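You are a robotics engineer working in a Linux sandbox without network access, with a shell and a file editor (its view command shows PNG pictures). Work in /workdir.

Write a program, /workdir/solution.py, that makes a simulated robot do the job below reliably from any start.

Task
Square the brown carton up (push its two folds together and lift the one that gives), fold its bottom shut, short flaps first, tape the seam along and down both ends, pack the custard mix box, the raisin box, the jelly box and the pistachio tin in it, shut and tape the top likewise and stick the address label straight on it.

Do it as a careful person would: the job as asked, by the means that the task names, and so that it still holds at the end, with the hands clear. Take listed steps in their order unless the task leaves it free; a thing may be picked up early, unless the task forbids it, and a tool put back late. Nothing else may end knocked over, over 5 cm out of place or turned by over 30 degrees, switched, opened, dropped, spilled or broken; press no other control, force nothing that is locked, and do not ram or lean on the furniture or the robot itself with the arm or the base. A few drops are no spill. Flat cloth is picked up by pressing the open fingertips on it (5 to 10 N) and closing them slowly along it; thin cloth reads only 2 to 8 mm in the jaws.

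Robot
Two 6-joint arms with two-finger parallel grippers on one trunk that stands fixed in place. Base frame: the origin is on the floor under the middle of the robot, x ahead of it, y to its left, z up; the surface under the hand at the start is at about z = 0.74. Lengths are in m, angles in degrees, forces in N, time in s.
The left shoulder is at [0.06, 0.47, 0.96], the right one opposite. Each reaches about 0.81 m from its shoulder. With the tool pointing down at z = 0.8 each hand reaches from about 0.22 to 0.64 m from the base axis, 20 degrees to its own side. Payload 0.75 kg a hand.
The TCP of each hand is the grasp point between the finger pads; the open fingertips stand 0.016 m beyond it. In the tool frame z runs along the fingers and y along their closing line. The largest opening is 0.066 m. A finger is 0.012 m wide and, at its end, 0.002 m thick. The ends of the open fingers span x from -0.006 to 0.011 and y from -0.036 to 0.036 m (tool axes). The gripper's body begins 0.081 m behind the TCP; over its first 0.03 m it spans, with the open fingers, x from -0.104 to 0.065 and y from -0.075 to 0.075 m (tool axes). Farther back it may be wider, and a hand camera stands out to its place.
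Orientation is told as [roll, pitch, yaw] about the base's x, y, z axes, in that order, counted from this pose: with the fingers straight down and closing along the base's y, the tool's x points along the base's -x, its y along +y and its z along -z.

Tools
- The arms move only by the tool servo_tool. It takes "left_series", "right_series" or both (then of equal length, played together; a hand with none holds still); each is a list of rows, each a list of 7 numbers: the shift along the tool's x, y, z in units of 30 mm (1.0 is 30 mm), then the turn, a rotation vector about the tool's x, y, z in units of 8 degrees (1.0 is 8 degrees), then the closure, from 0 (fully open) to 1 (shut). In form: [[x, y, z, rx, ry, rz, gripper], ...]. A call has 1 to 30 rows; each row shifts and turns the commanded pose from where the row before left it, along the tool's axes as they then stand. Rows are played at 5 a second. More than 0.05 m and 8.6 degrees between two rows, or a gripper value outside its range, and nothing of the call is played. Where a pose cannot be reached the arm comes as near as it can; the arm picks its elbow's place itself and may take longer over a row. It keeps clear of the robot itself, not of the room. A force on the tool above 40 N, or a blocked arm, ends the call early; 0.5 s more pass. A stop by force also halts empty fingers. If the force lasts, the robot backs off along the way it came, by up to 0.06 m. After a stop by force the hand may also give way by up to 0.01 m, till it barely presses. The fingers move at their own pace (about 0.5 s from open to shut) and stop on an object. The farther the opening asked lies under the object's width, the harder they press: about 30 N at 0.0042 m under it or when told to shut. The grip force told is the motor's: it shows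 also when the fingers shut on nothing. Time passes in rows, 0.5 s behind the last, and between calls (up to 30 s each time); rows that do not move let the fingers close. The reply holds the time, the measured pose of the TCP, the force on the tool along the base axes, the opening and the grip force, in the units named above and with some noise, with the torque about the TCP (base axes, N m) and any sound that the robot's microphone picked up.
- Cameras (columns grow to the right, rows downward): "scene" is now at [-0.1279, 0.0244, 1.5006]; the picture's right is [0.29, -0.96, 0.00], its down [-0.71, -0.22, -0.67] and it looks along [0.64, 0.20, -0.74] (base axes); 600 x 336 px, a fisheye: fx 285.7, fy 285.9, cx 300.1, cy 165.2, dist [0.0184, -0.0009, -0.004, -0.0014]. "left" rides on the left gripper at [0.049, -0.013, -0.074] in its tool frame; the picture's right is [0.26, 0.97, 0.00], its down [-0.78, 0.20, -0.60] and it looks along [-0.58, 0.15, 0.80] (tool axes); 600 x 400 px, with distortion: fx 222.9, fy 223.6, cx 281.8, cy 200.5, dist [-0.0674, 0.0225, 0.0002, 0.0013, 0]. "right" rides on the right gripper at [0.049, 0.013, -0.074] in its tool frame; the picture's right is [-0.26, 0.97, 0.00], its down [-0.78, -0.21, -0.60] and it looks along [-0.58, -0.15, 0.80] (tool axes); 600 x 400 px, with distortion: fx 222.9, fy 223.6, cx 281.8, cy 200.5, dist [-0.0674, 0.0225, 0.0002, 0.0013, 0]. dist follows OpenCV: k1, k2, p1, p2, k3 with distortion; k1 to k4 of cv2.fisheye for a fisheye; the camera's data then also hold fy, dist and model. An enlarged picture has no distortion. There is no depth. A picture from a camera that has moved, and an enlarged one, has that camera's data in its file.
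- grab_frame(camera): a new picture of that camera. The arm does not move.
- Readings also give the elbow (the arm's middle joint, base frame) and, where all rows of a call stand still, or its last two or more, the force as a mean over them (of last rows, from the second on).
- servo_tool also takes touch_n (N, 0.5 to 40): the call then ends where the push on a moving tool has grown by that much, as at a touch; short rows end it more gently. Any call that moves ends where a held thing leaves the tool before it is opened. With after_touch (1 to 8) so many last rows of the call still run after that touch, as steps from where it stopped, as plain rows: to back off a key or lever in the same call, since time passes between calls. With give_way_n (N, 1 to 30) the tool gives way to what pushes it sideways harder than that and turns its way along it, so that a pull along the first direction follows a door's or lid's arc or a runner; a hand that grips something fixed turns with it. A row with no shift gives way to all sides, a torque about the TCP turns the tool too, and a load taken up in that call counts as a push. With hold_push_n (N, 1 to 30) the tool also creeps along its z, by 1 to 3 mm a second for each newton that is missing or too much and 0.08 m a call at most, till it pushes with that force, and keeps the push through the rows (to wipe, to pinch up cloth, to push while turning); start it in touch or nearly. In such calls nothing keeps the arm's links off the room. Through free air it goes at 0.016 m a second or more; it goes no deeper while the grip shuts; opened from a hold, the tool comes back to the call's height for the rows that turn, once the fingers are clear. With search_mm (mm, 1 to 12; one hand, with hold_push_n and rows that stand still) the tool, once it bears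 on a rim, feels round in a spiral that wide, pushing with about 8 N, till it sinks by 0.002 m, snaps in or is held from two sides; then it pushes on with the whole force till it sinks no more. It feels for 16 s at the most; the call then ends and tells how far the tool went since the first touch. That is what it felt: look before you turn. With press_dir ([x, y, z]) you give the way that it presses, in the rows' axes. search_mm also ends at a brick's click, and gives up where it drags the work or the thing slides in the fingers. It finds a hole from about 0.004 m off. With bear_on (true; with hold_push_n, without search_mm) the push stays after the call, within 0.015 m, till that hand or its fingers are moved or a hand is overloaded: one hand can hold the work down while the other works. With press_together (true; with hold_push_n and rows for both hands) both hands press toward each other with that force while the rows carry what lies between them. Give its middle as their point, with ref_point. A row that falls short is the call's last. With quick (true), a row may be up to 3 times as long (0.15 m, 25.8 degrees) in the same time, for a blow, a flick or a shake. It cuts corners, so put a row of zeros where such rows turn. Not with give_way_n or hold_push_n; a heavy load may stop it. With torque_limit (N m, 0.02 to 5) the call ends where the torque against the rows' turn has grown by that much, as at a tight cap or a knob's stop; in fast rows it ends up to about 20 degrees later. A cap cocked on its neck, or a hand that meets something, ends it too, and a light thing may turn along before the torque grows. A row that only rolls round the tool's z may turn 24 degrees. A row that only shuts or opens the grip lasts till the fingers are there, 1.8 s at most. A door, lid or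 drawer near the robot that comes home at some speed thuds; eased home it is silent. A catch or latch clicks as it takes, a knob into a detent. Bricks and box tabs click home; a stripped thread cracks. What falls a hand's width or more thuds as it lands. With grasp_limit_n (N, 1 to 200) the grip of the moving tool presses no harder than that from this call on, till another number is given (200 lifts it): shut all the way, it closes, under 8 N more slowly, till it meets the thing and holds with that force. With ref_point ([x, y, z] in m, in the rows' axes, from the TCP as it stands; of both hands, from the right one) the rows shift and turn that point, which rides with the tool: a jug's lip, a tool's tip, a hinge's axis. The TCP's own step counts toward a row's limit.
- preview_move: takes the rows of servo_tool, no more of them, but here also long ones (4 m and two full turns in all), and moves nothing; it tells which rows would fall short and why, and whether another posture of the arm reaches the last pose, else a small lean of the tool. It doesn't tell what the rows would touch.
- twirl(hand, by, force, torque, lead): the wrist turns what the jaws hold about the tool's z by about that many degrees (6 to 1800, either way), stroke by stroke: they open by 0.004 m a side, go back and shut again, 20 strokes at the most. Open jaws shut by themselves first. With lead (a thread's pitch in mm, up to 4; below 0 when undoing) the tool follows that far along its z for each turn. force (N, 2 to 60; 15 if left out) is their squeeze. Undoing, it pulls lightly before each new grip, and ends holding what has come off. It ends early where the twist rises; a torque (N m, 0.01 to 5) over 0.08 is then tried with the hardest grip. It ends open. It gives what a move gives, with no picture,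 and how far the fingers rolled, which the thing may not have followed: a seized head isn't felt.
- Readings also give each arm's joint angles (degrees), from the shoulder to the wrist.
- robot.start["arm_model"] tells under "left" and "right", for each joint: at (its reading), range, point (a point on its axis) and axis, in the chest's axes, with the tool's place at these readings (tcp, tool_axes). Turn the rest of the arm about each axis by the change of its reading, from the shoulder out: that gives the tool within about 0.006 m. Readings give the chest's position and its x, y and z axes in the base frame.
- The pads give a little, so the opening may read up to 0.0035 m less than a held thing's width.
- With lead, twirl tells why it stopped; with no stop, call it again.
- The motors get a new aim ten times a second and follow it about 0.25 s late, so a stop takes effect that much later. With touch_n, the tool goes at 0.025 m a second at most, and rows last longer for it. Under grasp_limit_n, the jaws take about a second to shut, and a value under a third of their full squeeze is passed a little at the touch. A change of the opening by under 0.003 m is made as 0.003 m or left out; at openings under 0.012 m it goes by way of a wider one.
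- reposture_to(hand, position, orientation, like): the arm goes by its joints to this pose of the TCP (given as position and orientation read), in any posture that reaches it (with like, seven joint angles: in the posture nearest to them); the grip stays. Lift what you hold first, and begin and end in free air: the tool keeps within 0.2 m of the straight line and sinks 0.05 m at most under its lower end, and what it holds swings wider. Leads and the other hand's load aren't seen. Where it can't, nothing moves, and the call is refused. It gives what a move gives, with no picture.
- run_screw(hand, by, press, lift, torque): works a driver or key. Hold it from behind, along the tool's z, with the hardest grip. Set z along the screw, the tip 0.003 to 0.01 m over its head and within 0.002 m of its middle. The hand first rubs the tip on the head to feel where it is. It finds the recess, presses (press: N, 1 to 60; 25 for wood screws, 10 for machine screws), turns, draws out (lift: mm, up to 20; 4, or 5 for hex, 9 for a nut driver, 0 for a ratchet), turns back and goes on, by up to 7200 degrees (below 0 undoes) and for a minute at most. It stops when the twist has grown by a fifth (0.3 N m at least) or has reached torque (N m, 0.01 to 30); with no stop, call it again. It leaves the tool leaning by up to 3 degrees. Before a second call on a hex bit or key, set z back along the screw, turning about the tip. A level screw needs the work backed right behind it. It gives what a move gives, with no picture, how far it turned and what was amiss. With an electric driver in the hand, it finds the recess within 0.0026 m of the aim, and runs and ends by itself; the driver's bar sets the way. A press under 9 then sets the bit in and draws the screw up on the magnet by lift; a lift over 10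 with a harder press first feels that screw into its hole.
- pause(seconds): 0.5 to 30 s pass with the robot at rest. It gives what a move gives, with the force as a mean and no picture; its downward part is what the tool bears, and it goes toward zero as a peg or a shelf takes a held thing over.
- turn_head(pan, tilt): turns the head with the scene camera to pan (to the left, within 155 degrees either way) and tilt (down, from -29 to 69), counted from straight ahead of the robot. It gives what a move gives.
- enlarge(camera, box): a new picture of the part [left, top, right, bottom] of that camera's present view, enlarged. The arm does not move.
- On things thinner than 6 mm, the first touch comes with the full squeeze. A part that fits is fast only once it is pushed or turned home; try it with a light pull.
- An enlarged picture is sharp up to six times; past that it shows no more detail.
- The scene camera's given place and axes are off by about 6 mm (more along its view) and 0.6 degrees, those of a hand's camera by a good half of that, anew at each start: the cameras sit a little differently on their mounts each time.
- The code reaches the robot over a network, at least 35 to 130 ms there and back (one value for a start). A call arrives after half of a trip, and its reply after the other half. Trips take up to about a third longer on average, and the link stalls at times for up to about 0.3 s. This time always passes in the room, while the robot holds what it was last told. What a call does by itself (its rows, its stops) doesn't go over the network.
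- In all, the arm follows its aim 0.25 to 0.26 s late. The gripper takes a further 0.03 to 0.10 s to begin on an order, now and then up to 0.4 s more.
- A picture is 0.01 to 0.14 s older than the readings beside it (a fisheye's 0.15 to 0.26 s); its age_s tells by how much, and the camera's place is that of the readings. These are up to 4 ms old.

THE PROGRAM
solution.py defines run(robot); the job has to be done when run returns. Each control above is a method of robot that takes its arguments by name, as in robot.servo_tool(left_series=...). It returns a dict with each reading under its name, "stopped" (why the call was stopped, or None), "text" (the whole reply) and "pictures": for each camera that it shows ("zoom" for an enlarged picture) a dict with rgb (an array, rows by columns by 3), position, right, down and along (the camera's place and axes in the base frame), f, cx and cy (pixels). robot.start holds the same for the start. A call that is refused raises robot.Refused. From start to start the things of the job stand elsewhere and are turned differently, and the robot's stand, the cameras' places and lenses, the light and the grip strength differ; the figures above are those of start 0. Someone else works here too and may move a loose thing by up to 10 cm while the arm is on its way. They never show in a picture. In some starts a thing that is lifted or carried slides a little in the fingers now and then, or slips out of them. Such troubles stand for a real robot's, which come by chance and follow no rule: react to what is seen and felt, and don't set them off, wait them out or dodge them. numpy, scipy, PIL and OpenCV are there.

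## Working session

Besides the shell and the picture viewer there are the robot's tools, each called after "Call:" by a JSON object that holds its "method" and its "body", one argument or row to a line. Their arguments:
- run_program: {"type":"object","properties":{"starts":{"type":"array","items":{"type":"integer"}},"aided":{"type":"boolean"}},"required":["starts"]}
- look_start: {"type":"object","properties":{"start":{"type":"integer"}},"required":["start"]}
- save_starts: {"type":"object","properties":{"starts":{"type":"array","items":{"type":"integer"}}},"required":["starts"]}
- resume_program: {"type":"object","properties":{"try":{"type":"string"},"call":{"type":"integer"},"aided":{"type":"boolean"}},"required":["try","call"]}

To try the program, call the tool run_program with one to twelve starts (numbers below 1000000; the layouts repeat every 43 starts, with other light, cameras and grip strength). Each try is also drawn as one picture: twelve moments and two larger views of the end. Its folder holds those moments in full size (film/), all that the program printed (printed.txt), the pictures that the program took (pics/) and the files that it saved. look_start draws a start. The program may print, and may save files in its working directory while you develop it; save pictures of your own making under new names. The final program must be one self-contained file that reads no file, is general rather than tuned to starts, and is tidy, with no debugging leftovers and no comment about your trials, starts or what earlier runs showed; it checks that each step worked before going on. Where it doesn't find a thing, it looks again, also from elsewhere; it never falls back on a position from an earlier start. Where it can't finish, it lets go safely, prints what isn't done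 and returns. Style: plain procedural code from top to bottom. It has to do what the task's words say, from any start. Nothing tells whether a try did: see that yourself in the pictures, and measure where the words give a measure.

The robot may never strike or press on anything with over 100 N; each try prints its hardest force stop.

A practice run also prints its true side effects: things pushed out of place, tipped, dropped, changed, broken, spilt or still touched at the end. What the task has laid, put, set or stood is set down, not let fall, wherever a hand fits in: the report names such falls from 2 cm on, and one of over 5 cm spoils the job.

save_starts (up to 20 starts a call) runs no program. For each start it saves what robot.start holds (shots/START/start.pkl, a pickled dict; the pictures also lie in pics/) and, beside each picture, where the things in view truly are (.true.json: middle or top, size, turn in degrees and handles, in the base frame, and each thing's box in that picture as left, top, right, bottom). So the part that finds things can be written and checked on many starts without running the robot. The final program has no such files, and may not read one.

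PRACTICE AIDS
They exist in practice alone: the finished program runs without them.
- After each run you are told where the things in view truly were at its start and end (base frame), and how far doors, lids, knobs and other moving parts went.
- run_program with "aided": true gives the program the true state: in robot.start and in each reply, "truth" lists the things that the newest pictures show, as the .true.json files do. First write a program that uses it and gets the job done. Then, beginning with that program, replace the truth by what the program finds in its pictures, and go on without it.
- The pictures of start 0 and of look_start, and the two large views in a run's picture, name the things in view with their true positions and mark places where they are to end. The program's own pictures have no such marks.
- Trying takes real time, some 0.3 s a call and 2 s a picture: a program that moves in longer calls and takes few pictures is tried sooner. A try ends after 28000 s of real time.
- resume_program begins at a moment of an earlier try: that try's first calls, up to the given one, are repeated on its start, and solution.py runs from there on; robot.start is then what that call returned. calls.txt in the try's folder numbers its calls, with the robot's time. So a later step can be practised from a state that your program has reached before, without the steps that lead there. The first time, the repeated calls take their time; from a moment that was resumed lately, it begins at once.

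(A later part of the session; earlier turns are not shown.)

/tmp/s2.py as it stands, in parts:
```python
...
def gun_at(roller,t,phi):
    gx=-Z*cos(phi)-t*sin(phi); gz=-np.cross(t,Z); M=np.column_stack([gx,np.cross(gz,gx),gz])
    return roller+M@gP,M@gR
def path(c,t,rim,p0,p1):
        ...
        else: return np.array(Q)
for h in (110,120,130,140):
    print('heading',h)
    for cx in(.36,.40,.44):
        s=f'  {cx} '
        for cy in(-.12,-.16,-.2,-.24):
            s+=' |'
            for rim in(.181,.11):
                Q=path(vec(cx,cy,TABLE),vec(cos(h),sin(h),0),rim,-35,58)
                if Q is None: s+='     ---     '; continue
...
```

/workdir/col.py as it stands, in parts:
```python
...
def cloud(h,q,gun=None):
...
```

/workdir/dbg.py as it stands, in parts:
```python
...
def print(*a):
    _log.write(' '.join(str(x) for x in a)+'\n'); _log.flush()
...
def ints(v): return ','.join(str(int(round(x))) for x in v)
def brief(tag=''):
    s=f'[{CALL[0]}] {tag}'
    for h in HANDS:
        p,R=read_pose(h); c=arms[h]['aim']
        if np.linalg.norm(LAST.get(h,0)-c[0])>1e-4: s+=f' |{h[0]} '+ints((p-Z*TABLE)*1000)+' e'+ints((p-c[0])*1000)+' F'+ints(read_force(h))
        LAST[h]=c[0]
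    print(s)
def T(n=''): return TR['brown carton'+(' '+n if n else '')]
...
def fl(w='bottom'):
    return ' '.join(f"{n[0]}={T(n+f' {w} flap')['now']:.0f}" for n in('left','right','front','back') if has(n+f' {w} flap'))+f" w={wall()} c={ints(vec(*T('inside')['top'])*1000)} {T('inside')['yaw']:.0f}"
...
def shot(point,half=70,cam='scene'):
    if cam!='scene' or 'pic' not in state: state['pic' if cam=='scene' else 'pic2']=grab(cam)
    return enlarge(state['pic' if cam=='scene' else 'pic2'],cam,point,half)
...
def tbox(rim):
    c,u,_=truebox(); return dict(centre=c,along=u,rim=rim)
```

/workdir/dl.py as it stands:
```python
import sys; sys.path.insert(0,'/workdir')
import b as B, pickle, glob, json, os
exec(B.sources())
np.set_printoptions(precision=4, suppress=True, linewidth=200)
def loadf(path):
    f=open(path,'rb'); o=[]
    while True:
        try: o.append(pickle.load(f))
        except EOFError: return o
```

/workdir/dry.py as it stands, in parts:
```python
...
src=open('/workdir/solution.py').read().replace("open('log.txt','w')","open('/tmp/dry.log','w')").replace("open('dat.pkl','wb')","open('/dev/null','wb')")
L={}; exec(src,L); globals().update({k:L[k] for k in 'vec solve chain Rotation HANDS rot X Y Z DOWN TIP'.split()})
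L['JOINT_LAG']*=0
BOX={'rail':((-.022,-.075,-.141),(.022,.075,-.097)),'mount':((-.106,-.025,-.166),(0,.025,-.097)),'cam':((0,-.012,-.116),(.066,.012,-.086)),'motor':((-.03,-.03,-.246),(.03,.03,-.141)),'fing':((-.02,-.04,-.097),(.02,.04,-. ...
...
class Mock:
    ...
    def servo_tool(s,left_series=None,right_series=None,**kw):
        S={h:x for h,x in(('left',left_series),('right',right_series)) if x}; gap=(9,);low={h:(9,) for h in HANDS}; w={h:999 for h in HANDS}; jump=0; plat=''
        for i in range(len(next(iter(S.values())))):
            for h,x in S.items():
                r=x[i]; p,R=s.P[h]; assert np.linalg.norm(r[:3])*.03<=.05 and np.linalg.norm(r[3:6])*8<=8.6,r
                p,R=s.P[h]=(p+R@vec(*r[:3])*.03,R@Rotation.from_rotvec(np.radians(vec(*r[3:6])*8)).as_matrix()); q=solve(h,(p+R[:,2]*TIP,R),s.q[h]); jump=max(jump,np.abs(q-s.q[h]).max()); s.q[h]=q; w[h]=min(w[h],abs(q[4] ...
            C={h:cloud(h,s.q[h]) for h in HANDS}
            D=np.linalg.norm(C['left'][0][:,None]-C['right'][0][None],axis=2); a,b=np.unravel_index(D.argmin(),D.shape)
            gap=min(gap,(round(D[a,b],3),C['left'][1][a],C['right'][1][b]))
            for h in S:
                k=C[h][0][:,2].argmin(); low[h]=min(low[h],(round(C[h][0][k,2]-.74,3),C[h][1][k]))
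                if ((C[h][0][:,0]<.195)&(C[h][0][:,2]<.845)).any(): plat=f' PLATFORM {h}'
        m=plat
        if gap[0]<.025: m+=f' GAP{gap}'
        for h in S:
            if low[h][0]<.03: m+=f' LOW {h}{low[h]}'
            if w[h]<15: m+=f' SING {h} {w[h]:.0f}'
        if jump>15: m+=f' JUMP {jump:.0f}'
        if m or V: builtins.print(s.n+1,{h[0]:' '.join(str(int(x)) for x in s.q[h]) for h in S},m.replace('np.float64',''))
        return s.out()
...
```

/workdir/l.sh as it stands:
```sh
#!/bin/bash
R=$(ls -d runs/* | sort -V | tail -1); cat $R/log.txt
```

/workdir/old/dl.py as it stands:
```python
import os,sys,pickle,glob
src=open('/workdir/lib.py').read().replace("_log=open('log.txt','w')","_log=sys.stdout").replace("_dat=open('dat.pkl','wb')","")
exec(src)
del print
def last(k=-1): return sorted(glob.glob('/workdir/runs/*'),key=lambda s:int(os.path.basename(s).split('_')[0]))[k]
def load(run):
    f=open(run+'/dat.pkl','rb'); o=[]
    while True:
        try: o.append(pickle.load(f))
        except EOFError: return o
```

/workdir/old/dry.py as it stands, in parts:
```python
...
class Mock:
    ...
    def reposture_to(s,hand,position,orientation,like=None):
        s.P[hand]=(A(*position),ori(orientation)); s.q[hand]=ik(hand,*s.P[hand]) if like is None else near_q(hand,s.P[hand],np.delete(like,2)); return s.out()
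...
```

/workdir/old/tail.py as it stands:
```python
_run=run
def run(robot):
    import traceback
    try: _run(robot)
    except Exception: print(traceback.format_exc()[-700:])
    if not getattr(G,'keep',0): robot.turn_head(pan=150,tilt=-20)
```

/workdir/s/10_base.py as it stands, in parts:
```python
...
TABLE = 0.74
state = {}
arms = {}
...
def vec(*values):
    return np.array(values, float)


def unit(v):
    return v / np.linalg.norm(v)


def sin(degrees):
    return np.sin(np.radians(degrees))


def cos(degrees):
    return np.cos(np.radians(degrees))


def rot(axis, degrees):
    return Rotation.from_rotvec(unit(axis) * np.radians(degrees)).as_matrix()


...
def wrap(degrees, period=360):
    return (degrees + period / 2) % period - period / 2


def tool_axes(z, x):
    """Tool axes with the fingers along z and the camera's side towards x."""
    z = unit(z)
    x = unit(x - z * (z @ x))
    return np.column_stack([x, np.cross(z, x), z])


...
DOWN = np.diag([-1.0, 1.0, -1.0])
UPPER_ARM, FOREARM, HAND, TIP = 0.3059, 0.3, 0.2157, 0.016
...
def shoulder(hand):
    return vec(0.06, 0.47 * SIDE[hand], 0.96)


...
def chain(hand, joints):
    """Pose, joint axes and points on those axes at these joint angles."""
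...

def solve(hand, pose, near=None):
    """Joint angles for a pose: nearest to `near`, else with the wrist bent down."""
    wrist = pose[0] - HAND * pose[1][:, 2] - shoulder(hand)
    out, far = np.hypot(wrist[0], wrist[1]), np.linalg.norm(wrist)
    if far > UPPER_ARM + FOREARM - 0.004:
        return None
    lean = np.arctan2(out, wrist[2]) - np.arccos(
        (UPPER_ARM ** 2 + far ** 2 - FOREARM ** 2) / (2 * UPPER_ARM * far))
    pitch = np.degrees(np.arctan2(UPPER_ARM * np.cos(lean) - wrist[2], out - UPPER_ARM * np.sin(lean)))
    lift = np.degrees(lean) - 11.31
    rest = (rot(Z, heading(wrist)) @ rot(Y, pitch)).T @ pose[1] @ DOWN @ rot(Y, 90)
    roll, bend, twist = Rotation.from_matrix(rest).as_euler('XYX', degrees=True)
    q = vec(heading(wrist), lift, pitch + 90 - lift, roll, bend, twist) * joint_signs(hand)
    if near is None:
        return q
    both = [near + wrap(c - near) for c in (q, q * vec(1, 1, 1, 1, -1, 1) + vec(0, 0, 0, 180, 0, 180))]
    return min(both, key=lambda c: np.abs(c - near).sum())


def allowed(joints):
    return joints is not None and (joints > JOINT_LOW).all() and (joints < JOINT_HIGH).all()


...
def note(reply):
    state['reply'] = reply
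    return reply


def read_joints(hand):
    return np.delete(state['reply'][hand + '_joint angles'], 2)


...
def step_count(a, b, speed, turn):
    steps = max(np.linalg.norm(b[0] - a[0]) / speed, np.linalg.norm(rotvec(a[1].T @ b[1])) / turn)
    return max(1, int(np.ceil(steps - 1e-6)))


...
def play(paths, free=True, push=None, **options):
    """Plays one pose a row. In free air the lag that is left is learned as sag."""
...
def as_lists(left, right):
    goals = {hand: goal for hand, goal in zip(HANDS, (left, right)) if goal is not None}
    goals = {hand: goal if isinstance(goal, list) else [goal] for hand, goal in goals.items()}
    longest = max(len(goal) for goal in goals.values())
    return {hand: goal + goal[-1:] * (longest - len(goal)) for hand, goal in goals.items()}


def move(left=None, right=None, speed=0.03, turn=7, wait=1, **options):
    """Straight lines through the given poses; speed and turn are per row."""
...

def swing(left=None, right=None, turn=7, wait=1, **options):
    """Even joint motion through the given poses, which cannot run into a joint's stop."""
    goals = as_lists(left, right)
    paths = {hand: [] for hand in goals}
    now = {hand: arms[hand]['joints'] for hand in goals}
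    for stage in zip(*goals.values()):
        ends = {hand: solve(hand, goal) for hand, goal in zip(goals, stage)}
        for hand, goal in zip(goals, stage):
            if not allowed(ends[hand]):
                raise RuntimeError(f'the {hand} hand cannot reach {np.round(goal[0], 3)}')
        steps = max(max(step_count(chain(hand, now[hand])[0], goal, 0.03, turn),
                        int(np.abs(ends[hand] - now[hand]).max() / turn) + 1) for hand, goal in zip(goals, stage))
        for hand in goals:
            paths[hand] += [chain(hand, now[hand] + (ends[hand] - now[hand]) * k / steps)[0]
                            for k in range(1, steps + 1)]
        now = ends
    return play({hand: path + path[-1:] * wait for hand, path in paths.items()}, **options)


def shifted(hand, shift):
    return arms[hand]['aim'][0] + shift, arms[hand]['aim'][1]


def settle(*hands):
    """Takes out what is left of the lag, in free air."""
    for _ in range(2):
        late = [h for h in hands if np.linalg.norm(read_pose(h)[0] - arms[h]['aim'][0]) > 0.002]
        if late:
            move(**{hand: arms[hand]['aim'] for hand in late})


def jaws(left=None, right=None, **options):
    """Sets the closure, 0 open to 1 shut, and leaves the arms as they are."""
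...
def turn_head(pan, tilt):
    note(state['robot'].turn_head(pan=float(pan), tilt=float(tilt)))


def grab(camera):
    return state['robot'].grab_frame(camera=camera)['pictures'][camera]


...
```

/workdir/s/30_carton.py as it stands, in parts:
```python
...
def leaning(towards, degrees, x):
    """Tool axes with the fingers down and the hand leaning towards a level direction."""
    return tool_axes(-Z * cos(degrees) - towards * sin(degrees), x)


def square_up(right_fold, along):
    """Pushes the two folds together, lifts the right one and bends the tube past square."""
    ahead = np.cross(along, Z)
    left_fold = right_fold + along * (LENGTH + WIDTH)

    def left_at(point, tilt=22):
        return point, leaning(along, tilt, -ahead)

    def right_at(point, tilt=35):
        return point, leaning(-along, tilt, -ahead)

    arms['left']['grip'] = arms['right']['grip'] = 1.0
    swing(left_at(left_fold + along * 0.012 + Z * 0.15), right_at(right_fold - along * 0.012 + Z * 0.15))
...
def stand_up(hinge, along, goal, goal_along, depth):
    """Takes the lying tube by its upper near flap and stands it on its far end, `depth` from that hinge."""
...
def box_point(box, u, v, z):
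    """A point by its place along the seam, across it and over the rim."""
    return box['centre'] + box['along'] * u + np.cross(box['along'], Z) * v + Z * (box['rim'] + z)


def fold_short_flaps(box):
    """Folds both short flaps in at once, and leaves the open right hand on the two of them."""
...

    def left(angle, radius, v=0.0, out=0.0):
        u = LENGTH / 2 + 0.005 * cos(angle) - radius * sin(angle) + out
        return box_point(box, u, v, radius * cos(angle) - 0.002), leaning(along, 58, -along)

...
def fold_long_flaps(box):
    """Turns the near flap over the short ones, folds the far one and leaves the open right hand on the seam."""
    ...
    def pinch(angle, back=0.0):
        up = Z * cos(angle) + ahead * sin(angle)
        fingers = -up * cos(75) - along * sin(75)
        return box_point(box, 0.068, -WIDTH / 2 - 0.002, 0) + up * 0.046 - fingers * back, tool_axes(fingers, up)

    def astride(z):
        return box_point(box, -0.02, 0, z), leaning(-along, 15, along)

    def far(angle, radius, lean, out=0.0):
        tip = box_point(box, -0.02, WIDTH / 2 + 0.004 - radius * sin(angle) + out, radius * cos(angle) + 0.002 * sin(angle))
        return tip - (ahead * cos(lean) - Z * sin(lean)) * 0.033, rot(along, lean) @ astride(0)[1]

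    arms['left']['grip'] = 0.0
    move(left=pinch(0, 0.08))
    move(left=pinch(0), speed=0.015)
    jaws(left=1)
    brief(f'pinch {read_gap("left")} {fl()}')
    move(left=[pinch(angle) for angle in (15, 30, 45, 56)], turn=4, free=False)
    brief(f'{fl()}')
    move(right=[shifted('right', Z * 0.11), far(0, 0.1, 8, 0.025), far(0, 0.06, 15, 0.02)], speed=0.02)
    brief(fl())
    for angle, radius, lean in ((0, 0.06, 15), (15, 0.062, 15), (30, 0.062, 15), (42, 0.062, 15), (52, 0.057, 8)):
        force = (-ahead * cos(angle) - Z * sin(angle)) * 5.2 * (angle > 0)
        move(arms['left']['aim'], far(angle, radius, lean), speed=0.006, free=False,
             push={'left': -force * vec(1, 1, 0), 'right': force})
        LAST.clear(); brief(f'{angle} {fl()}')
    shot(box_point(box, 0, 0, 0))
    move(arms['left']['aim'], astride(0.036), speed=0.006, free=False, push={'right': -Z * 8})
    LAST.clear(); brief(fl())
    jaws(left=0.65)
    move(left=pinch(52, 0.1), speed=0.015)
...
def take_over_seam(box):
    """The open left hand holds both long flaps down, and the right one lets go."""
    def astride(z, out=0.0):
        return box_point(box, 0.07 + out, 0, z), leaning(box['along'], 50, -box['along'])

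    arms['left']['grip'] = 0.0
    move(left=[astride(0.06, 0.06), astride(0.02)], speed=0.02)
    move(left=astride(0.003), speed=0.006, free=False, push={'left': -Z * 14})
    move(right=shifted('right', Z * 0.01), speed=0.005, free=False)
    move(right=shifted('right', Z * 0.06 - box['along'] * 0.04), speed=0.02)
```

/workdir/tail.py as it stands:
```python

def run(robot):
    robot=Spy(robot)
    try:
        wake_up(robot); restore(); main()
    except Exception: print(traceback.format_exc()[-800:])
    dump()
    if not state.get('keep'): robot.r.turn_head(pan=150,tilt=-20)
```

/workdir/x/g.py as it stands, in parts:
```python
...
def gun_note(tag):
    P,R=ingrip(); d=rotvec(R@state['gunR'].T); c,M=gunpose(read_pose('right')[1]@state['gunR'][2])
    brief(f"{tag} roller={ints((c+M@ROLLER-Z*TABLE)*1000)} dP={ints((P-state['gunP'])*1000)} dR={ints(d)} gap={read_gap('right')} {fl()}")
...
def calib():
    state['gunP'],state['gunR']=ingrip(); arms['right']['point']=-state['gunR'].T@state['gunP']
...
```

View /workdir/v/m.png

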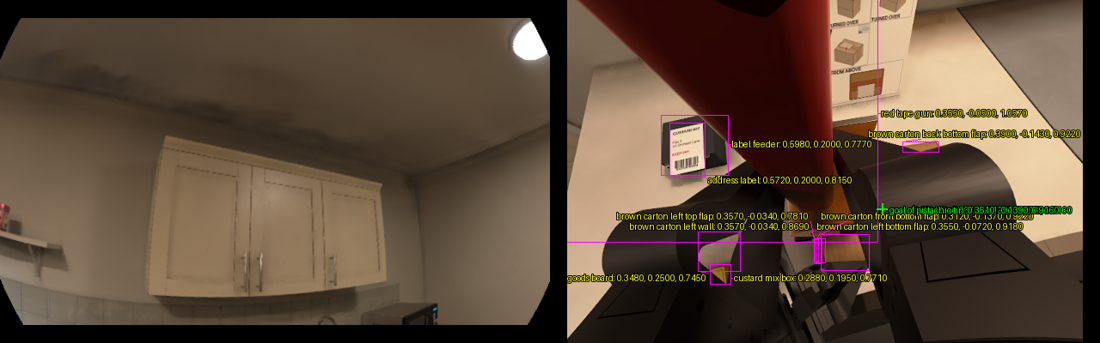

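```bash
cd /workdir && python3 - <<'E'
s=open('s/10_base.py').read()
a=s.index('def swing('); b=s.index('def shifted(')
s=s[:a]+'''def swing(left=None, right=None, turn=7, wait=1, flipped=(), **options):
    """Even joint motion through the given poses, which cannot run into a joint's stop."""
    goals = as_lists(left, right)
    paths = {hand: [] for hand in goals}
    now = {hand: arms[hand]['joints'] for hand in goals}
    for stage in zip(*goals.values()):
        ends = {hand: solve(hand, goal) for hand, goal in zip(goals, stage)}
        for hand, goal in zip(goals, stage):
            if hand in flipped and ends[hand] is not None:
                ends[hand] = wrap(flip(ends[hand]))
            if not allowed(ends[hand]):
                raise RuntimeError(f'the {hand} hand cannot reach {np.round(goal[0], 3)}')
        steps = max(max(step_count(chain(hand, now[hand])[0], goal, 0.03, turn),
                        int(np.abs(ends[hand] - now[hand]).max() / turn) + 1) for hand, goal in zip(goals, stage))
        for hand in goals:
            paths[hand] += [chain(hand, now[hand] + (ends[hand] - now[hand]) * k / steps)[0]
                            for k in range(1, steps + 1)]
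        now = ends
    done = play({hand: path + path[-1:] * wait for hand, path in paths.items()}, **options)
    for hand in goals:
        if done and np.abs(read_joints(hand) - now[hand]).max() > 45:
            reposture(hand, now[hand])
    return done


def reposture(hand, joints):
    place, axes = chain(hand, joints)[0]
    note(state['robot'].reposture_to(
        hand=hand, position=(place - axes[:, 2] * TIP).tolist(), like=np.insert(joints, 2, 0).tolist(),
        orientation=Rotation.from_matrix(axes @ DOWN).as_euler('xyz', degrees=True).tolist()))
    arms[hand].update(aim=(place, axes), sent=(place, axes), joints=joints, way=np.zeros(6))


'''+s[b:]
s=s.replace('''    both = [near + wrap(c - near) for c in (q, q * vec(1, 1, 1, 1, -1, 1) + vec(0, 0, 0, 180, 0, 180))]
    return min(both, key=lambda c: np.abs(c - near).sum())
''','''    return min((near + wrap(c - near) for c in (q, flip(q))), key=lambda c: np.abs(c - near).sum())
''').replace('def solve(hand','''def flip(joints):
    """The same pose with the wrist bent the other way."""
    return joints * vec(1, 1, 1, 1, -1, 1) + vec(0, 0, 0, 180, 0, 180)


def solve(hand''')
open('s/10_base.py','w').write(s)
s=open('s/30_carton.py').read()
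s=s.replace("radius * cos(angle) - 0.002), leaning(along, 58, -along)","radius * cos(angle) - 0.002), leaning(aside, 55, -aside)").replace('''    def left(angle, radius, v=0.0''','''    aside = rot(Z, 16) @ along

    def left(angle, radius, v=0.0''').replace("np.cross(along, Z)\n\n    aside","np.cross(along, Z)\n    aside")
s=s.replace("tool_axes(fingers, up)","tool_axes(fingers, -up)").replace("move(left=pinch(0, 0.08))","swing(left=pinch(0, 0.08), flipped=['left'])")
s=s.replace("leaning(box['along'], 50, -box['along'])","leaning(box['along'], 42, -box['along'])").replace("move(left=[astride(0.06, 0.06), astride(0.02)], speed=0.02)","swing(left=astride(0.06, 0.06))\n    move(left=astride(0.02), speed=0.02)")
s=s.replace("* 5.2 * (angle","* 6.2 * (angle")
open('s/30_carton.py','w').write(s)
E
sed -i 's/w={h:999 for h in HANDS}/w={h:999 for h in HANDS}/; s/if w\[h\]<15/if w[h]<12/' dry.py
./b.py a 32 6 && V=1 python3 dry.py | tail -n +9
```

```text
resume 032_start19 27
9 {'l': '61 11 89 -25 46 -72', 'r': '33 22 57 0 100 -27'} 
10 {'l': '74 12 89 -46 36 -119', 'r': '29 14 70 0 95 -2'} 
11 {'l': '73 18 94 -60 29 -103', 'r': '30 14 82 0 82 -1'} 
12 {'l': '73 22 89 -57 30 -107', 'r': '33 14 82 0 83 1'} 
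13 {'l': '72 26 83 -54 30 -110', 'r': '37 14 82 0 82 4'} 
14 {'l': '71 31 79 -54 30 -111', 'r': '40 15 83 0 81 7'} 
15 {'l': '73 35 76 -56 30 -107', 'r': '41 19 80 0 80 8'} 
16 {'l': '74 38 76 -61 30 -101', 'r': '42 23 77 0 79 9'} 
17 {'l': '74 38 76 -61 30 -101', 'r': '42 24 81 0 74 10'} 
18 {'l': '78 17 97 -64 32 -96'} 
19 {'l': '79 17 109 46 -29 -36'}  SING left 0
20 {'l': '76 31 91 47 -24 -39'} 
21 {'l': '76 31 91 47 -24 -39'} 
22 {'l': '65 33 98 -8 -33 63'} 
23 {'r': '32 46 30 17 116 98'} 
24 {'l': '65 33 98 -8 -33 63', 'r': '32 38 45 16 110 96'} 
25 {'l': '62 33 98 -7 -33 63', 'r': '33 33 54 15 107 95'} 
26 {'l': '62 33 98 -7 -33 63', 'r': '33 29 61 15 103 94'} 
27 {'l': '63 33 98 -7 -33 63', 'r': '33 27 67 15 100 93'} 
28 {'l': '63 33 98 -7 -33 63', 'r': '33 21 78 14 88 90'} 
31 {'l': '65 33 98 -8 -33 63', 'r': '33 16 88 14 77 87'} 
32 {'l': '65 33 98 -8 -33 63'} 
33 {'l': '65 17 122 -6 -40 57'} 
34 {'r': '33 18 92 14 71 86'} 
36 {'l': '66 18 89 -10 28 -150'}  SING left 1
37 {'l': '66 19 86 -10 32 -164'} 
38 {'l': '65 32 72 -9 33 -166'} 
39 {'l': '65 35 75 -9 32 -165'} 
40 {'r': '33 16 90 15 73 86'} 
41 {'r': '27 14 81 15 84 84'} 
dry ok
```

```bash
cd /workdir && sed -i "s/leaning(box\['along'\], 42, -box\['along'\])/leaning(box['along'], 42, box['along'])/" s/30_carton.py && python3 - <<'E'
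s=open('dry.py').read()
s=s.replace("                if ((C[h][0][:,0]<.195)","""                bx=L['state'].get('box')
                if bx:
                    o=C[h][0]-bx['centre']; dd=np.maximum.reduce([abs(o@bx['along'])-.11,abs(o@np.cross(bx['along'],Z))-.078,o[:,2]-bx['rim']-.004]); dd[[n in('tip','fing') for n in C[h][1]]]=9; k=dd.argmin(); near=min(near,(round(dd[k],3),h,C[h][1][k]))
                if ((C[h][0][:,0]<.195)""").replace("jump=0; plat=''","jump=0; plat=''; near=(9,)").replace("        m=plat\n","        m=plat\n        if near[0]<(-.006 if near[-1]=='gun' else .012): m+=f' BOX{near}'\n")
open('dry.py','w').write(s)
E
cat > x/a.py <<'E'
def pick(b=28):
    g=TR['red tape gun']; gx=vec(cos(g['yaw']),sin(g['yaw']),0); gy=np.cross(Z,gx); c=vec(*g['centre'])
    P=c-gx*.04-gy*.017-Z*.019
    for d in (0,3,-3,6,-6,9,-9,12,-12):
        R=rot(Z,d)@tool_axes(-Z*cos(b)+gx*sin(b),gx); Q=[solve('right',(P+o,R)) for o in(0*Z,-R[:,2]*.1,Z*.2)]
        if all(allowed(q) and q[5]*Q[0][5]>0 for q in Q): break
    print('yaw',d,Q[0]); state['gun_place']=(P,R)
    M=np.column_stack([gx,gy,Z]); state['gunR']=M.T@R; state['gunP']=M.T@(P-c)-ROLLER
    arms['right']['grip']=0.
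    swing(right=(P-R[:,2]*.1,R)); settle('right'); move(right=(P,R),speed=.015); jaws(right=1); grab('scene'); gun_note('grip')
    move(right=(P+Z*.02,R),speed=.005); move(right=(P+Z*.2,R),speed=.02); grab('scene'); gun_note('lift')
def main():
    t=vec(cos(122),sin(122),0); b=T('back bottom flap'); u=unit(vec(*b['axis'])*vec(1,1,0)); u*=np.sign(u[1])
    stand_up(vec(*b['pivot']),u,vec(.38,-.185,TABLE),t,.181)
    turn_head(-12,50); grab('scene'); brief('stood '+fl()); box=tbox(.181) if 'DRY' not in globals() else dict(centre=vec(.38,-.17,TABLE),along=t,rim=.181); state['box']=box
    fold_short_flaps(box); fold_long_flaps(box); grab('scene'); 
    if 'DRY' not in globals(): box=state['box']=tbox(.181)
    take_over_seam(box); grab('scene'); brief(fl())
    if 'DRY' in globals(): TR['red tape gun']={'centre': [0.468, -0.44, 0.769],'yaw': 10.0, 'tilt': 0,'handles': [[0.379, -0.473, 0.769]]}
    pick()
E
sed -i "s/^L={}; exec/L={'DRY':1}; exec/" dry.py; ./b.py g,a 32 6 && V=1 python3 dry.py | tail -n +30; tail -3 /tmp/dry.log
```

```text
resume 032_start19 27
34 {'l': '65 33 98 -8 -33 63'} 
35 {'l': '65 17 122 -6 -40 57'} 
36 {'r': '33 18 92 14 71 86'} 
39 {'l': '66 19 86 -10 32 15'}  SING left 1
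40 {'l': '65 32 72 -9 33 13'} 
41 {'l': '65 35 75 -9 32 14'} 
42 {'r': '33 16 90 15 73 86'} 
43 {'r': '27 14 81 15 84 84'} 
45 {'r': '-4 -3 145 31 13 135'} 
46 {'r': '-2 20 137 135 8 33'}  LOW right((0.01), 'tip') SING right 6 JUMP 21
47 {'r': '-2 20 137 135 8 33'}  LOW right((0.0), 'gun') SING right 8
49 {'r': '-2 16 137 107 6 61'}  LOW right((0.005), 'gun') SING right 6
50 {'r': '-2 -11 126 9 38 161'}  SING right 6 JUMP 41
dry ok
yaw 0 [ -2.3745  20.6567 137.8095 135.5254   8.2565  33.2128]
[48] grip roller=616,-465,29 dP=0,0,0 dR=0,0,0 gap=0.004 l=-0 f=0 b=0 w=92.3 c=346,-144,818 -94 |r 432,-464,10 e0,0,0 F0,0,0
[51] lift roller=616,-465,29 dP=0,0,200 dR=0,0,0 gap=0.004 l=-0 f=0 b=0 w=92.3 c=346,-144,818 -94 |r 432,-464,210 e0,0,0 F0,0,0
```

```bash
cd /workdir && sed -i 's/def pick(b=28)/def pick(b=4)/' x/a.py && ./b.py g,a 32 6 && V=1 python3 dry.py | tail -n 6; tail -3 /tmp/dry.log
```

```text
resume 032_start19 27
45 {'r': '0 9 117 0 49 169'} 
46 {'r': '0 24 119 1 32 169'}  LOW right((0.01), 'tip')
47 {'r': '0 24 119 1 32 169'}  LOW right((0.0), 'gun')
49 {'r': '0 21 118 1 35 169'}  LOW right((0.005), 'gun')
50 {'r': '0 2 105 0 68 170'} 
dry ok
yaw 0 [  0.5942  24.6982 119.1632   1.2259  32.1981 169.5792]
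[48] grip roller=616,-465,29 dP=0,0,0 dR=0,0,0 gap=0.004 l=-0 f=0 b=0 w=92.3 c=346,-144,818 -94 |r 432,-464,10 e0,0,0 F0,0,0
[51] lift roller=616,-465,29 dP=0,0,200 dR=0,0,0 gap=0.004 l=-0 f=0 b=0 w=92.3 c=346,-144,818 -94 |r 432,-464,210 e0,0,0 F0,0,0
```

Call:
{"method": "resume_program", "body": {
  "try": "032_start19",
  "call": 27,
  "aided": true
}}

```text
start 19: the program ran to its end; ended at 157 s after 54 calls; force stops 0; side effects: kit carton back bottom is still touched; kit carton front bottom is still touched; kit gun is still touched; picture: runs/048_start19/film.png
truly, at the start (base frame, m): brown carton middle [0.397, -0.025, 0.742], turned -90.0 degrees; custard mix box middle [0.288, 0.195, 0.771], turned -87.0 degrees; brown carton inside top [0.35, -0.025, 0.818], turned -90.0 degrees; raisin box middle [0.398, 0.19, 0.765], turned -87.0 degrees; jelly box middle [0.398, 0.31, 0.764], turned -3.0 degrees; pistachio tin middle [0.288, 0.32, 0.771], turned -90.0 degrees; address label middle [0.572, 0.2, 0.815], turned -90.0 degrees; brown carton left bottom flap middle [0.31, 0.005, 0.748], turned to 0.0 degrees (shut 90.0, open 0.0); brown carton front bottom flap middle [0.306, -0.025, 0.742], turned to 0.0 degrees (shut 90.0, open 0.0); brown carton left wall middle [0.397, 0.005, 0.748], turned to 2.0 degrees (shut 90.0, open 0.0); brown carton back bottom flap middle [0.306, -0.175, 0.751], turned to 0.0 degrees (shut 90.0, open 0.0); brown carton back wall middle [0.397, -0.175, 0.751], turned to 178.0 degrees (shut 90.0, open 0.0); brown carton left top flap middle [0.485, 0.005, 0.748], turned to 0.0 degrees (shut 90.0, open 0.0); brown carton front top flap middle [0.489, -0.025, 0.742], turned to 0.0 degrees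 (shut 90.0, open 0.0); brown carton back top flap middle [0.489, -0.175, 0.751], turned to 0.0 degrees (shut 90.0, open 0.0); goods board middle [0.348, 0.25, 0.745], turned -90.0 degrees
truly, at the end (base frame, m): brown carton middle [0.298, -0.212, 0.869], turned -65.0 degrees; custard mix box middle [0.288, 0.195, 0.771], turned -87.0 degrees; brown carton inside top [0.368, -0.18, 0.916], turned -65.0 degrees; raisin box middle [0.398, 0.19, 0.765], turned -87.0 degrees; jelly box middle [0.398, 0.31, 0.764], turned -3.0 degrees; pistachio tin middle [0.288, 0.32, 0.771], turned -90.0 degrees; address label middle [0.572, 0.2, 0.815], turned -90.0 degrees; brown carton left bottom flap middle [0.339, -0.116, 0.918], turned to 90.0 degrees (shut 90.0, open 0.0); brown carton left wall middle [0.322, -0.082, 0.869], turned to 90.8 degrees (shut 90.0, open 0.0); red tape gun middle [0.466, -0.447, 0.938], turned 8.0 degrees; brown carton back bottom flap middle [0.402, -0.161, 0.922], turned to 90.2 degrees (shut 90.0, open 0.0); brown carton front bottom flap middle [0.333, -0.196, 0.922], turned to 90.3 degrees (shut 90.0, open 0.0); brown carton back wall middle [0.436, -0.145, 0.869], turned to 89.2 degrees (shut 90.0, open 0.0); brown carton right bottom flap middle [0.396, -0.241, 0.918], turned to 90.0 degrees (shut 90.0, open 0.0); brown carton left top flap middle [0.322, -0.082, 0.781], turned to -0.0 degrees (shut 90.0, open 0.0); brown carton front top flap middle [0.3, -0.212, 0.778], turned to 2.3 degrees (shut 90.0, open 0.0)
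truly, parts that move: brown carton left bottom flap turns from 90 (shut) to 0 (open) degrees: 0 at the start, 0 to 103.3 on the way, 90 at the end; brown carton front bottom flap turns from 90 (shut) to 0 (open) degrees: 0 at the start, -3.9 to 90.4 on the way, 90.3 at the end; brown carton left wall turns from 90 (shut) to 0 (open) degrees: 2 at the start, 2 to 135 on the way, 90.8 at the end; brown carton back bottom flap turns from 90 (shut) to 0 (open) degrees: 0 at the start, -7.7 to 90.2 on the way, 90.2 at the end; brown carton back wall turns from 90 (shut) to 0 (open) degrees: 178 at the start, 45 to 178 on the way, 89.2 at the end; brown carton left top flap turns from 90 (shut) to 0 (open) degrees: 0 at the start, 0 to 0 on the way, -0 at the end; brown carton front top flap turns from 90 (shut) to 0 (open) degrees: 0 at the start, 0 to 3.5 on the way, 2.3 at the end; brown carton back top flap turns from 90 (shut) to 0 (open) degrees: 0 at the start, -2.5 to 1 on the way, -2.5 at the end
```

```bash
cd /workdir && ./l.sh
```

```text
[4] pinch 0.003 |l 397,160,256 e0,0,6 F1,-1,-1 |r 322,-133,163 e1,3,4 F-1,-1,5
[10] stood l=-0 r=0 f=0 b=-1 w=89.6 c=375,-170,916 -60 |r 449,-143,287 e1,-1,-1 F-5,-5,-2
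[15] 0 l=2 r=1 f=0 b=-1 w=89.4 c=375,-170,916 -60 |l 318,-74,238 e-2,1,-1 F-2,6,0 |r 413,-237,247 e1,-2,0 F0,-1,-3
[16] 20 l=19 r=21 f=0 b=-1 w=87.8 c=375,-169,916 -60 |l 330,-92,233 e-1,1,-2 F-3,9,2 |r 403,-217,244 e3,-3,1 F-1,-5,-1
[17] 45 l=44 r=44 f=0 b=-1 w=88.0 c=374,-170,916 -60 |l 340,-112,219 e-1,-1,0 F-2,8,4 |r 391,-197,231 e1,-2,0 F2,-2,3
[18] 70 l=66 r=58 f=-4 b=-2 w=85.7 c=377,-165,916 -58 |l 345,-121,201 e13,6,5 F-2,8,8 |r 396,-179,218 e0,-2,0 F-4,-6,3
[19] 97 l=100 r=74 f=-1 b=-1 w=87.4 c=377,-165,916 -57 |l 318,-133,172 e-1,1,-1 F0,-2,6 |r 404,-161,201 e-1,0,-1 F-3,-5,2
[20] 97 l=103 r=96 f=-1 b=-1 w=87.4 c=377,-165,916 -57 |r 402,-157,173 e0,-1,-1 F2,1,3
[21] l=96 r=97 f=-1 b=-1 w=87.4 c=377,-165,916 -57 |l 274,-55,231 e0,1,-2 F2,-6,-1
[24] pinch 0.0026 l=96 r=97 f=-2 b=-1 w=88.3 c=378,-165,916 -58 |l 275,-149,227 e0,1,0 F-3,3,0
[25] l=97 r=98 f=50 b=-1 w=90.9 c=382,-169,916 -59 |l 310,-131,210 e3,0,3 F-1,0,2
[26] l=86 r=88 f=51 b=-1 w=90.9 c=381,-169,916 -59 |r 444,-154,251 e1,0,1 F-8,-4,-2
[27] 0 l=86 r=88 f=51 b=2 w=90.9 c=377,-172,917 -60 |l 307,-133,210 e-1,-2,3 F1,0,3 |r 426,-165,246 e0,-1,-4 F8,6,2
[28] 15 l=86 r=88 f=52 b=12 w=91.1 c=371,-177,916 -63 |l 305,-133,209 e-3,-2,2 F-6,-2,2 |r 412,-179,245 e0,-7,-5 F12,5,2
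[29] 30 l=86 r=88 f=53 b=24 w=91.3 c=370,-179,916 -65 |l 305,-133,209 e-3,-2,2 F-7,1,2 |r 401,-188,241 e1,-8,-3 F12,5,4
[30] 42 l=87 r=88 f=53 b=36 w=91.0 c=369,-179,916 -65 |l 305,-133,209 e-3,-2,2 F-5,2,2 |r 391,-194,235 e1,-9,-2 F11,3,6
[31] 52 l=88 r=88 f=53 b=47 w=90.9 c=370,-179,916 -65 |l 306,-133,209 e-2,-2,2 F-5,4,3 |r 386,-195,223 e0,-8,0 F6,2,7
[34] l=87 r=88 f=56 b=44 w=90.8 c=370,-179,916 -65 |l 305,-133,207 e-2,-2,0 F-1,0,1 |r 386,-194,219 e0,-6,2 F5,1,14
[36] l=87 r=88 f=56 b=44 w=90.8 c=370,-179,916 -65 |l 276,-40,231 e1,-1,5 F1,-5,-3
[37] l=90 r=90 f=90 b=89 w=90.8 c=367,-180,916 -65 |r 385,-193,183 e0,-5,0 F4,0,30
[45] l=90 r=90 f=90 b=90 w=90.8 c=366,-180,916 -65 |l 335,-114,188 e-2,1,4 F0,2,25 |r 398,-225,251 e-4,-1,-2 F1,1,-2
yaw 0 [  0.5942  24.6982 119.1632   1.2259  32.1981 169.5792]
[50] grip roller=616,-465,29 dP=-2,1,-1 dR=0,0,2 gap=0.0219 l=90 r=90 f=90 b=90 w=90.8 c=367,-180,916 -65 |r 429,-458,9 e-3,5,-1 F-2,0,5
[53] lift roller=575,-482,98 dP=2,-1,-3 dR=0,-44,1 gap=0.0218 l=90 r=90 f=90 b=90 w=90.8 c=368,-180,916 -65 |r 427,-470,207 e-5,-6,-3 F1,0,-8
```

```bash
cd /workdir && sed -i 's/^b=35/b=48/; s/for h in (110,120,130,140)/for h in (115,122,130)/; s/for cx in(.36,.40,.44)/for cx in(.36,.40)/; s/for cy in(-.12,-.16,-.2,-.24)/for cy in(-.15,-.17,-.19,-.21)/; s/rim,-35,58/rim,-35,52/' /tmp/s2.py && python3 /tmp/s2.py
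cat > x/a.py <<'E'
def main():
    box=state['box']; t=box['along']; ahead=np.cross(t,Z)
    if 'DRY' in globals(): state['gunR']=rot(Y,-44)@state['gunR']
    else: calib()
    P,R=arms['right']['aim']; move(right=(vec(.38,-.47,TABLE+.33),R))
    swing(right=gun_at(box_point(box,-.2,0,.02),t,-20),turn=8); grab('scene'); gun_note('hang')
    if 'DRY' not in globals(): calib()
    go(-.14,-.05,-35,v=.02,free=True); settle('right'); gun_note('before'); shot(box_point(box,-.15,0,0),90)
    for z,f in ((-.05,3),(-.05,6),(-.03,6),(-.008,6)): go(-.122,z,-35,t*f,v=.005); gun_note(f'{z} {f}')
    go(-.124,.0,-35); go(-.12,.018,-30); go(-.104,.018,-20); go(-.104,.015,-15,-Z*8); gun_note('top')
    for u,f in ((-.07,-5),(-.03,0)): go(u,.015,f,-Z*8+t*1); gun_note(f'{u}')
    w=rot(Z,-25)@t
    def hold(z,out=0): return box_point(box,.04,.058,z)+w*out,leaning(w,48,w)
    move(left=shifted('left',Z*.012),speed=.004,free=False); arms['left']['grip']=1.
    move(left=[hold(.03,.03),hold(.015)],speed=.015); move(left=hold(.003),speed=.005,free=False,push={'left':-Z*20}); brief(fl())
    for u,f in((.02,20),(.06,35),(.098,50)): go(u,.015,f,-Z*8+t*1); gun_note(f'{u}')
    go(.112,.016,52,-Z*2); go(.125,.008,52); go(.125,-.006,52); gun_note('edge')
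    for z,f in ((-.006,3),(-.006,6),(-.025,6),(-.05,6)): go(.122,z,52,-t*f,v=.004); gun_note(f'{z} {f}')
    shot(box_point(box,0,0,0),90)
E
./b.py g,a 48 53 && V=1 python3 dry.py
```

```text
heading 115
  0.36  |     ---          ---      |     ---      35/21/60/120 | 49/19/60/113 35/18/58/120 | 49/14/58/112 36/18/56/121
  0.4  |     ---          ---      |     ---      35/22/60/112 |     ---      35/16/58/113 | 49/13/58/103 36/16/56/114
heading 122
  0.36  |     ---      35/16/58/114 | 49/13/58/105 36/17/56/115 | 50/13/57/104 36/17/54/117 | 50/13/55/106 36/17/52/118
  0.4  |     ---      36/15/58/106 | 50/12/59/ 96 36/15/56/108 | 50/12/57/ 98 36/15/55/110 | 50/12/55/ 99 36/16/53/112
heading 130
  0.36  | 50/12/56/ 98 36/15/54/110 | 50/12/54/100 36/16/52/112 | 50/13/53/102 36/16/50/115 | 50/13/51/104 36/17/48/117
  0.4  | 50/11/56/ 91 37/14/54/104 | 50/12/54/ 94 37/15/52/106 | 50/12/53/ 96 36/15/50/109 | 50/12/53/ 99 36/16/50/112
resume 048_start19 80
1 {'r': '0 -11 95 0 90 170'} 
2 {'r': '-12 -2 94 41 66 -39'} 
4 {'r': '-14 4 109 58 62 -53'} 
7 {'r': '-11 2 111 59 60 -53'}  BOX((-0.011), 'right', 'gun')
8 {'r': '-10 2 112 59 60 -53'}  BOX((-0.022), 'right', 'gun')
9 {'r': '-10 1 109 57 62 -49'}  BOX((-0.022), 'right', 'gun')
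10 {'r': '-10 0 106 56 65 -45'}  BOX((-0.021), 'right', 'gun')
11 {'r': '-12 0 105 55 65 -44'}  BOX((-0.008), 'right', 'gun')
12 {'r': '-8 -4 103 49 63 -38'} 
13 {'r': '1 -11 104 36 56 -27'} 
14 {'r': '6 -12 105 28 54 -22'}  BOX((-0.009), 'right', 'gun')
15 {'r': '25 -15 105 4 50 0'}  BOX((-0.017), 'right', 'gun')
16 {'r': '39 -13 102 -11 52 18'}  BOX((-0.017), 'right', 'gun')
17 {'l': '64 32 74 2 30 0'} 
18 {'l': '51 43 57 42 44 -58'}  JUMP 15
19 {'l': '51 47 59 39 46 -59'}  BOX((0.006), 'left', 'cam')
20 {'r': '66 1 87 -40 71 39'}  BOX((-0.018), 'right', 'gun') GAP((0.013), 'mount', 'gun')
21 {'r': '78 20 69 -50 87 39'}  BOX((-0.016), 'right', 'gun') GAP((0.013), 'mount', 'gun')
22 {'r': '85 44 38 -60 102 26'}  BOX((-0.017), 'right', 'gun') GAP((0.004), 'rail', 'gun')
Traceback (most recent call last):
  File "/workdir/dry.py", line 65, in <module>
    L['wake_up'](L['Spy'](Mock())); L['restore'](); L['main'](); print('dry ok')
                                                    ~~~~~~~~~^^
  File "<string>", line 603, in main
  File "<string>", line 586, in go
  File "<string>", line 229, in move
  File "<string>", line 188, in play
  File "<string>", line 175, in commands
RuntimeError: the right hand cannot reach [0.285 0.041 1.075]
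```

```bash
cd /workdir && cat > /tmp/s3.py <<'E'
import sys; sys.path.insert(0,'/workdir')
from col import *
b=48
gR=tool_axes(-Z*cos(b)+X*sin(b),X); gP=vec(-.178,.0335,-.021)
def gun_at(roller,t,phi):
    gx=-Z*cos(phi)-t*sin(phi); gz=-np.cross(t,Z); M=np.column_stack([gx,np.cross(gz,gx),gz])
    return roller+M@gP,M@gR
res={}
for h,c,rim in((120,vec(.38,-.19,TABLE),.181),(120,vec(.38,-.19,TABLE),.11),(126,vec(.38,-.19,TABLE),.181)):
    t=vec(cos(h),sin(h),0); box=dict(centre=c,along=t,rim=rim)
    K=np.array([(-.03,.015,0),(.02,.015,20),(.06,.015,35),(.122,.015,52),(.122,-.05,52),(.15,-.05,30)]); K=np.vstack([np.linspace(a,b,3)[:-1] for a,b in zip(K,K[1:])]+[K[-1:]])
    C=[cloud('right',solve('right',gun_at(box_point(box,u,0,z),t,f)),(gP,gR)) for u,z,f in K]
    tree=cKDTree(np.vstack([c[0] for c in C]))
    for u in(0,.03,.06,.085):
      for yaw in(-20,-30,-40):
        for tilt in(30,40,50,60,70):
          for roll in(0,45,90,135,-45,-90,-135):
            w=rot(Z,yaw)@t; R=leaning(w,tilt,w)@rot(Z,roll); p=box_point(box,u,.062,.003)
            q=solve('left',(p,R)); k=(u,yaw,tilt,roll)
            if not allowed(q) or np.linalg.norm(p-HAND*R[:,2]-shoulder('left'))>.585: res[k]=(-1,); continue
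            P,N=cloud('left',q); o=P-c; dd=np.maximum.reduce([abs(o@t)-.11,abs(o@np.cross(t,Z))-.078,o[:,2]-rim-.004]); dd[[n in('tip','fing') for n in N]]=9
            res[k]=min(res.get(k,(9,)),(round(min(tree.query(P)[0].min(),dd.min()+.01),3),ints(q) if 0 else np.round(q).astype(int).tolist()))
for k,v in sorted(res.items(),key=lambda x:-x[1][0])[:14]: print(k,v)
E
python3 /tmp/s3.py
```

```text
(0.03, -40, 70, -135) (np.float64(0.033), [46, 54, 54, 78, 51, 38])
(0.06, -40, 70, -135) (np.float64(0.033), [45, 47, 67, 83, 51, 30])
(0.085, -40, 70, -135) (np.float64(0.033), [44, 43, 76, 86, 51, 24])
(0.03, -40, 70, 135) (np.float64(0.032), [46, 54, 54, 78, 51, 128])
(0.06, -40, 70, -90) (np.float64(0.032), [45, 47, 67, 83, 51, -15])
(0.085, -40, 70, 135) (np.float64(0.032), [44, 43, 76, 86, 51, 114])
(0.085, -40, 70, -45) (np.float64(0.032), [44, 43, 76, 86, 51, -66])
(0.03, -40, 60, -135) (np.float64(0.031), [47, 54, 46, 60, 53, 55])
(0.03, -40, 70, 0) (np.float64(0.031), [46, 54, 54, 78, 51, -97])
(0.06, -40, 60, -135) (np.float64(0.031), [46, 46, 61, 65, 50, 46])
(0.06, -40, 70, 135) (np.float64(0.031), [45, 47, 67, 83, 51, 120])
(0.06, -40, 70, -45) (np.float64(0.031), [45, 47, 67, 83, 51, -60])
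(0.085, -40, 70, -90) (np.float64(0.031), [44, 43, 76, 86, 51, -21])
(0.06, -40, 70, 0) (np.float64(0.03), [45, 47, 67, 83, 51, -105])
```

```bash
cd /workdir && sed -i 's/w=rot(Z,-25)@t/w=rot(Z,-38)@t/; s/box_point(box,.04,.058,z)+w\*out,leaning(w,48,w)/box_point(box,.06,.06,z)+w*out,leaning(w,62,w)/; s/,52/,46/g; s/(.098,50)/(.098,44)/; s/(.06,35)/(.06,33)/' x/a.py && ./b.py g,a 48 53 && python3 dry.py | grep -v "BOX((-0.0[012].*gun')$"
```

```text
resume 048_start19 80
18 {'l': '45 43 65 70 51 -92'}  JUMP 20
24 {'r': '85 48 26 -61 105 24'}  GAP((0.024), 'fing', 'gun')
25 {'r': '85 46 32 -60 103 28'}  GAP((0.022), 'rail', 'gun')
dry ok
```

Call:
{"method": "resume_program", "body": {
  "try": "048_start19",
  "call": 80,
  "aided": true
}}

```text
start 19: the program ran to its end; ended at 209 s after 26 calls; force stops 0; side effects: kit carton back bottom is still touched; kit gun is still touched; picture: runs/049_start19/film.png
truly, at the start (base frame, m): brown carton middle [0.397, -0.025, 0.742], turned -90.0 degrees; custard mix box middle [0.288, 0.195, 0.771], turned -87.0 degrees; brown carton inside top [0.35, -0.025, 0.818], turned -90.0 degrees; raisin box middle [0.398, 0.19, 0.765], turned -87.0 degrees; jelly box middle [0.398, 0.31, 0.764], turned -3.0 degrees; pistachio tin middle [0.288, 0.32, 0.771], turned -90.0 degrees; address label middle [0.572, 0.2, 0.815], turned -90.0 degrees; brown carton left bottom flap middle [0.31, 0.005, 0.748], turned to 0.0 degrees (shut 90.0, open 0.0); brown carton front bottom flap middle [0.306, -0.025, 0.742], turned to 0.0 degrees (shut 90.0, open 0.0); brown carton left wall middle [0.397, 0.005, 0.748], turned to 2.0 degrees (shut 90.0, open 0.0); brown carton back bottom flap middle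 [0.306, -0.175, 0.751], turned to 0.0 degrees (shut 90.0, open 0.0); brown carton back wall middle [0.397, -0.175, 0.751], turned to 178.0 degrees (shut 90.0, open 0.0); brown carton left top flap middle [0.485, 0.005, 0.748], turned to 0.0 degrees (shut 90.0, open 0.0); brown carton front top flap middle [0.489, -0.025, 0.742], turned to 0.0 degrees (shut 90.0, open 0.0); brown carton back top flap middle [0.489, -0.175, 0.751], turned to 0.0 degrees (shut 90.0, open 0.0); goods board middle [0.348, 0.25, 0.745], turned -90.0 degrees
truly, at the end (base frame, m): brown carton middle [0.231, -0.048, 0.869], turned -71.0 degrees; custard mix box middle [0.288, 0.195, 0.771], turned -87.0 degrees; brown carton inside top [0.304, -0.022, 0.916], turned -71.0 degrees; raisin box middle [0.398, 0.19, 0.765], turned -87.0 degrees; jelly box middle [0.398, 0.31, 0.764], turned -3.0 degrees; pistachio tin middle [0.288, 0.32, 0.771], turned -90.0 degrees; address label middle [0.572, 0.2, 0.815], turned -90.0 degrees; brown carton right bottom flap middle [0.329, -0.09, 0.918], turned to 89.7 degrees (shut 90.0, open 0.0); red tape gun middle [0.281, -0.024, 1.068], turned -74.0 degrees; brown carton back bottom flap middle [0.342, -0.016, 0.922], turned to 90.0 degrees (shut 90.0, open 0.0); brown carton right wall middle [0.34, -0.126, 0.869], turned to 87.4 degrees (shut 90.0, open 0.0); brown carton back wall middle [0.378, -0.003, 0.869], turned to 92.6 degrees (shut 90.0, open 0.0); brown carton front bottom flap middle [0.267, -0.035, 0.922], turned to 90.0 degrees (shut 90.0, open 0.0); brown carton left bottom flap middle [0.281, 0.039, 0.918], turned to 89.7 degrees (shut 90.0, open 0.0); brown carton back top flap middle [0.378, -0.003, 0.778], turned to -0.3 degrees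 (shut 90.0, open 0.0); brown carton left wall middle [0.27, 0.075, 0.869], turned to 87.4 degrees (shut 90.0, open 0.0)
truly, parts that move: brown carton left bottom flap turns from 90 (shut) to 0 (open) degrees: 0 at the start, 0 to 103.3 on the way, 89.7 at the end; brown carton front bottom flap turns from 90 (shut) to 0 (open) degrees: 0 at the start, -3.9 to 90.4 on the way, 90 at the end; brown carton left wall turns from 90 (shut) to 0 (open) degrees: 2 at the start, 2 to 92.8 on the way, 87.4 at the end; brown carton back bottom flap turns from 90 (shut) to 0 (open) degrees: 0 at the start, -7.7 to 90.2 on the way, 90 at the end; brown carton back wall turns from 90 (shut) to 0 (open) degrees: 178 at the start, 87.2 to 178 on the way, 92.6 at the end; brown carton left top flap turns from 90 (shut) to 0 (open) degrees: 0 at the start, 0 to 0 on the way, -0 at the end; brown carton front top flap turns from 90 (shut) to 0 (open) degrees: 0 at the start, 0 to 2.4 on the way, 1.4 at the end; brown carton back top flap turns from 90 (shut) to 0 (open) degrees: 0 at the start, -2.5 to 1 on the way, -0.3 at the end
```

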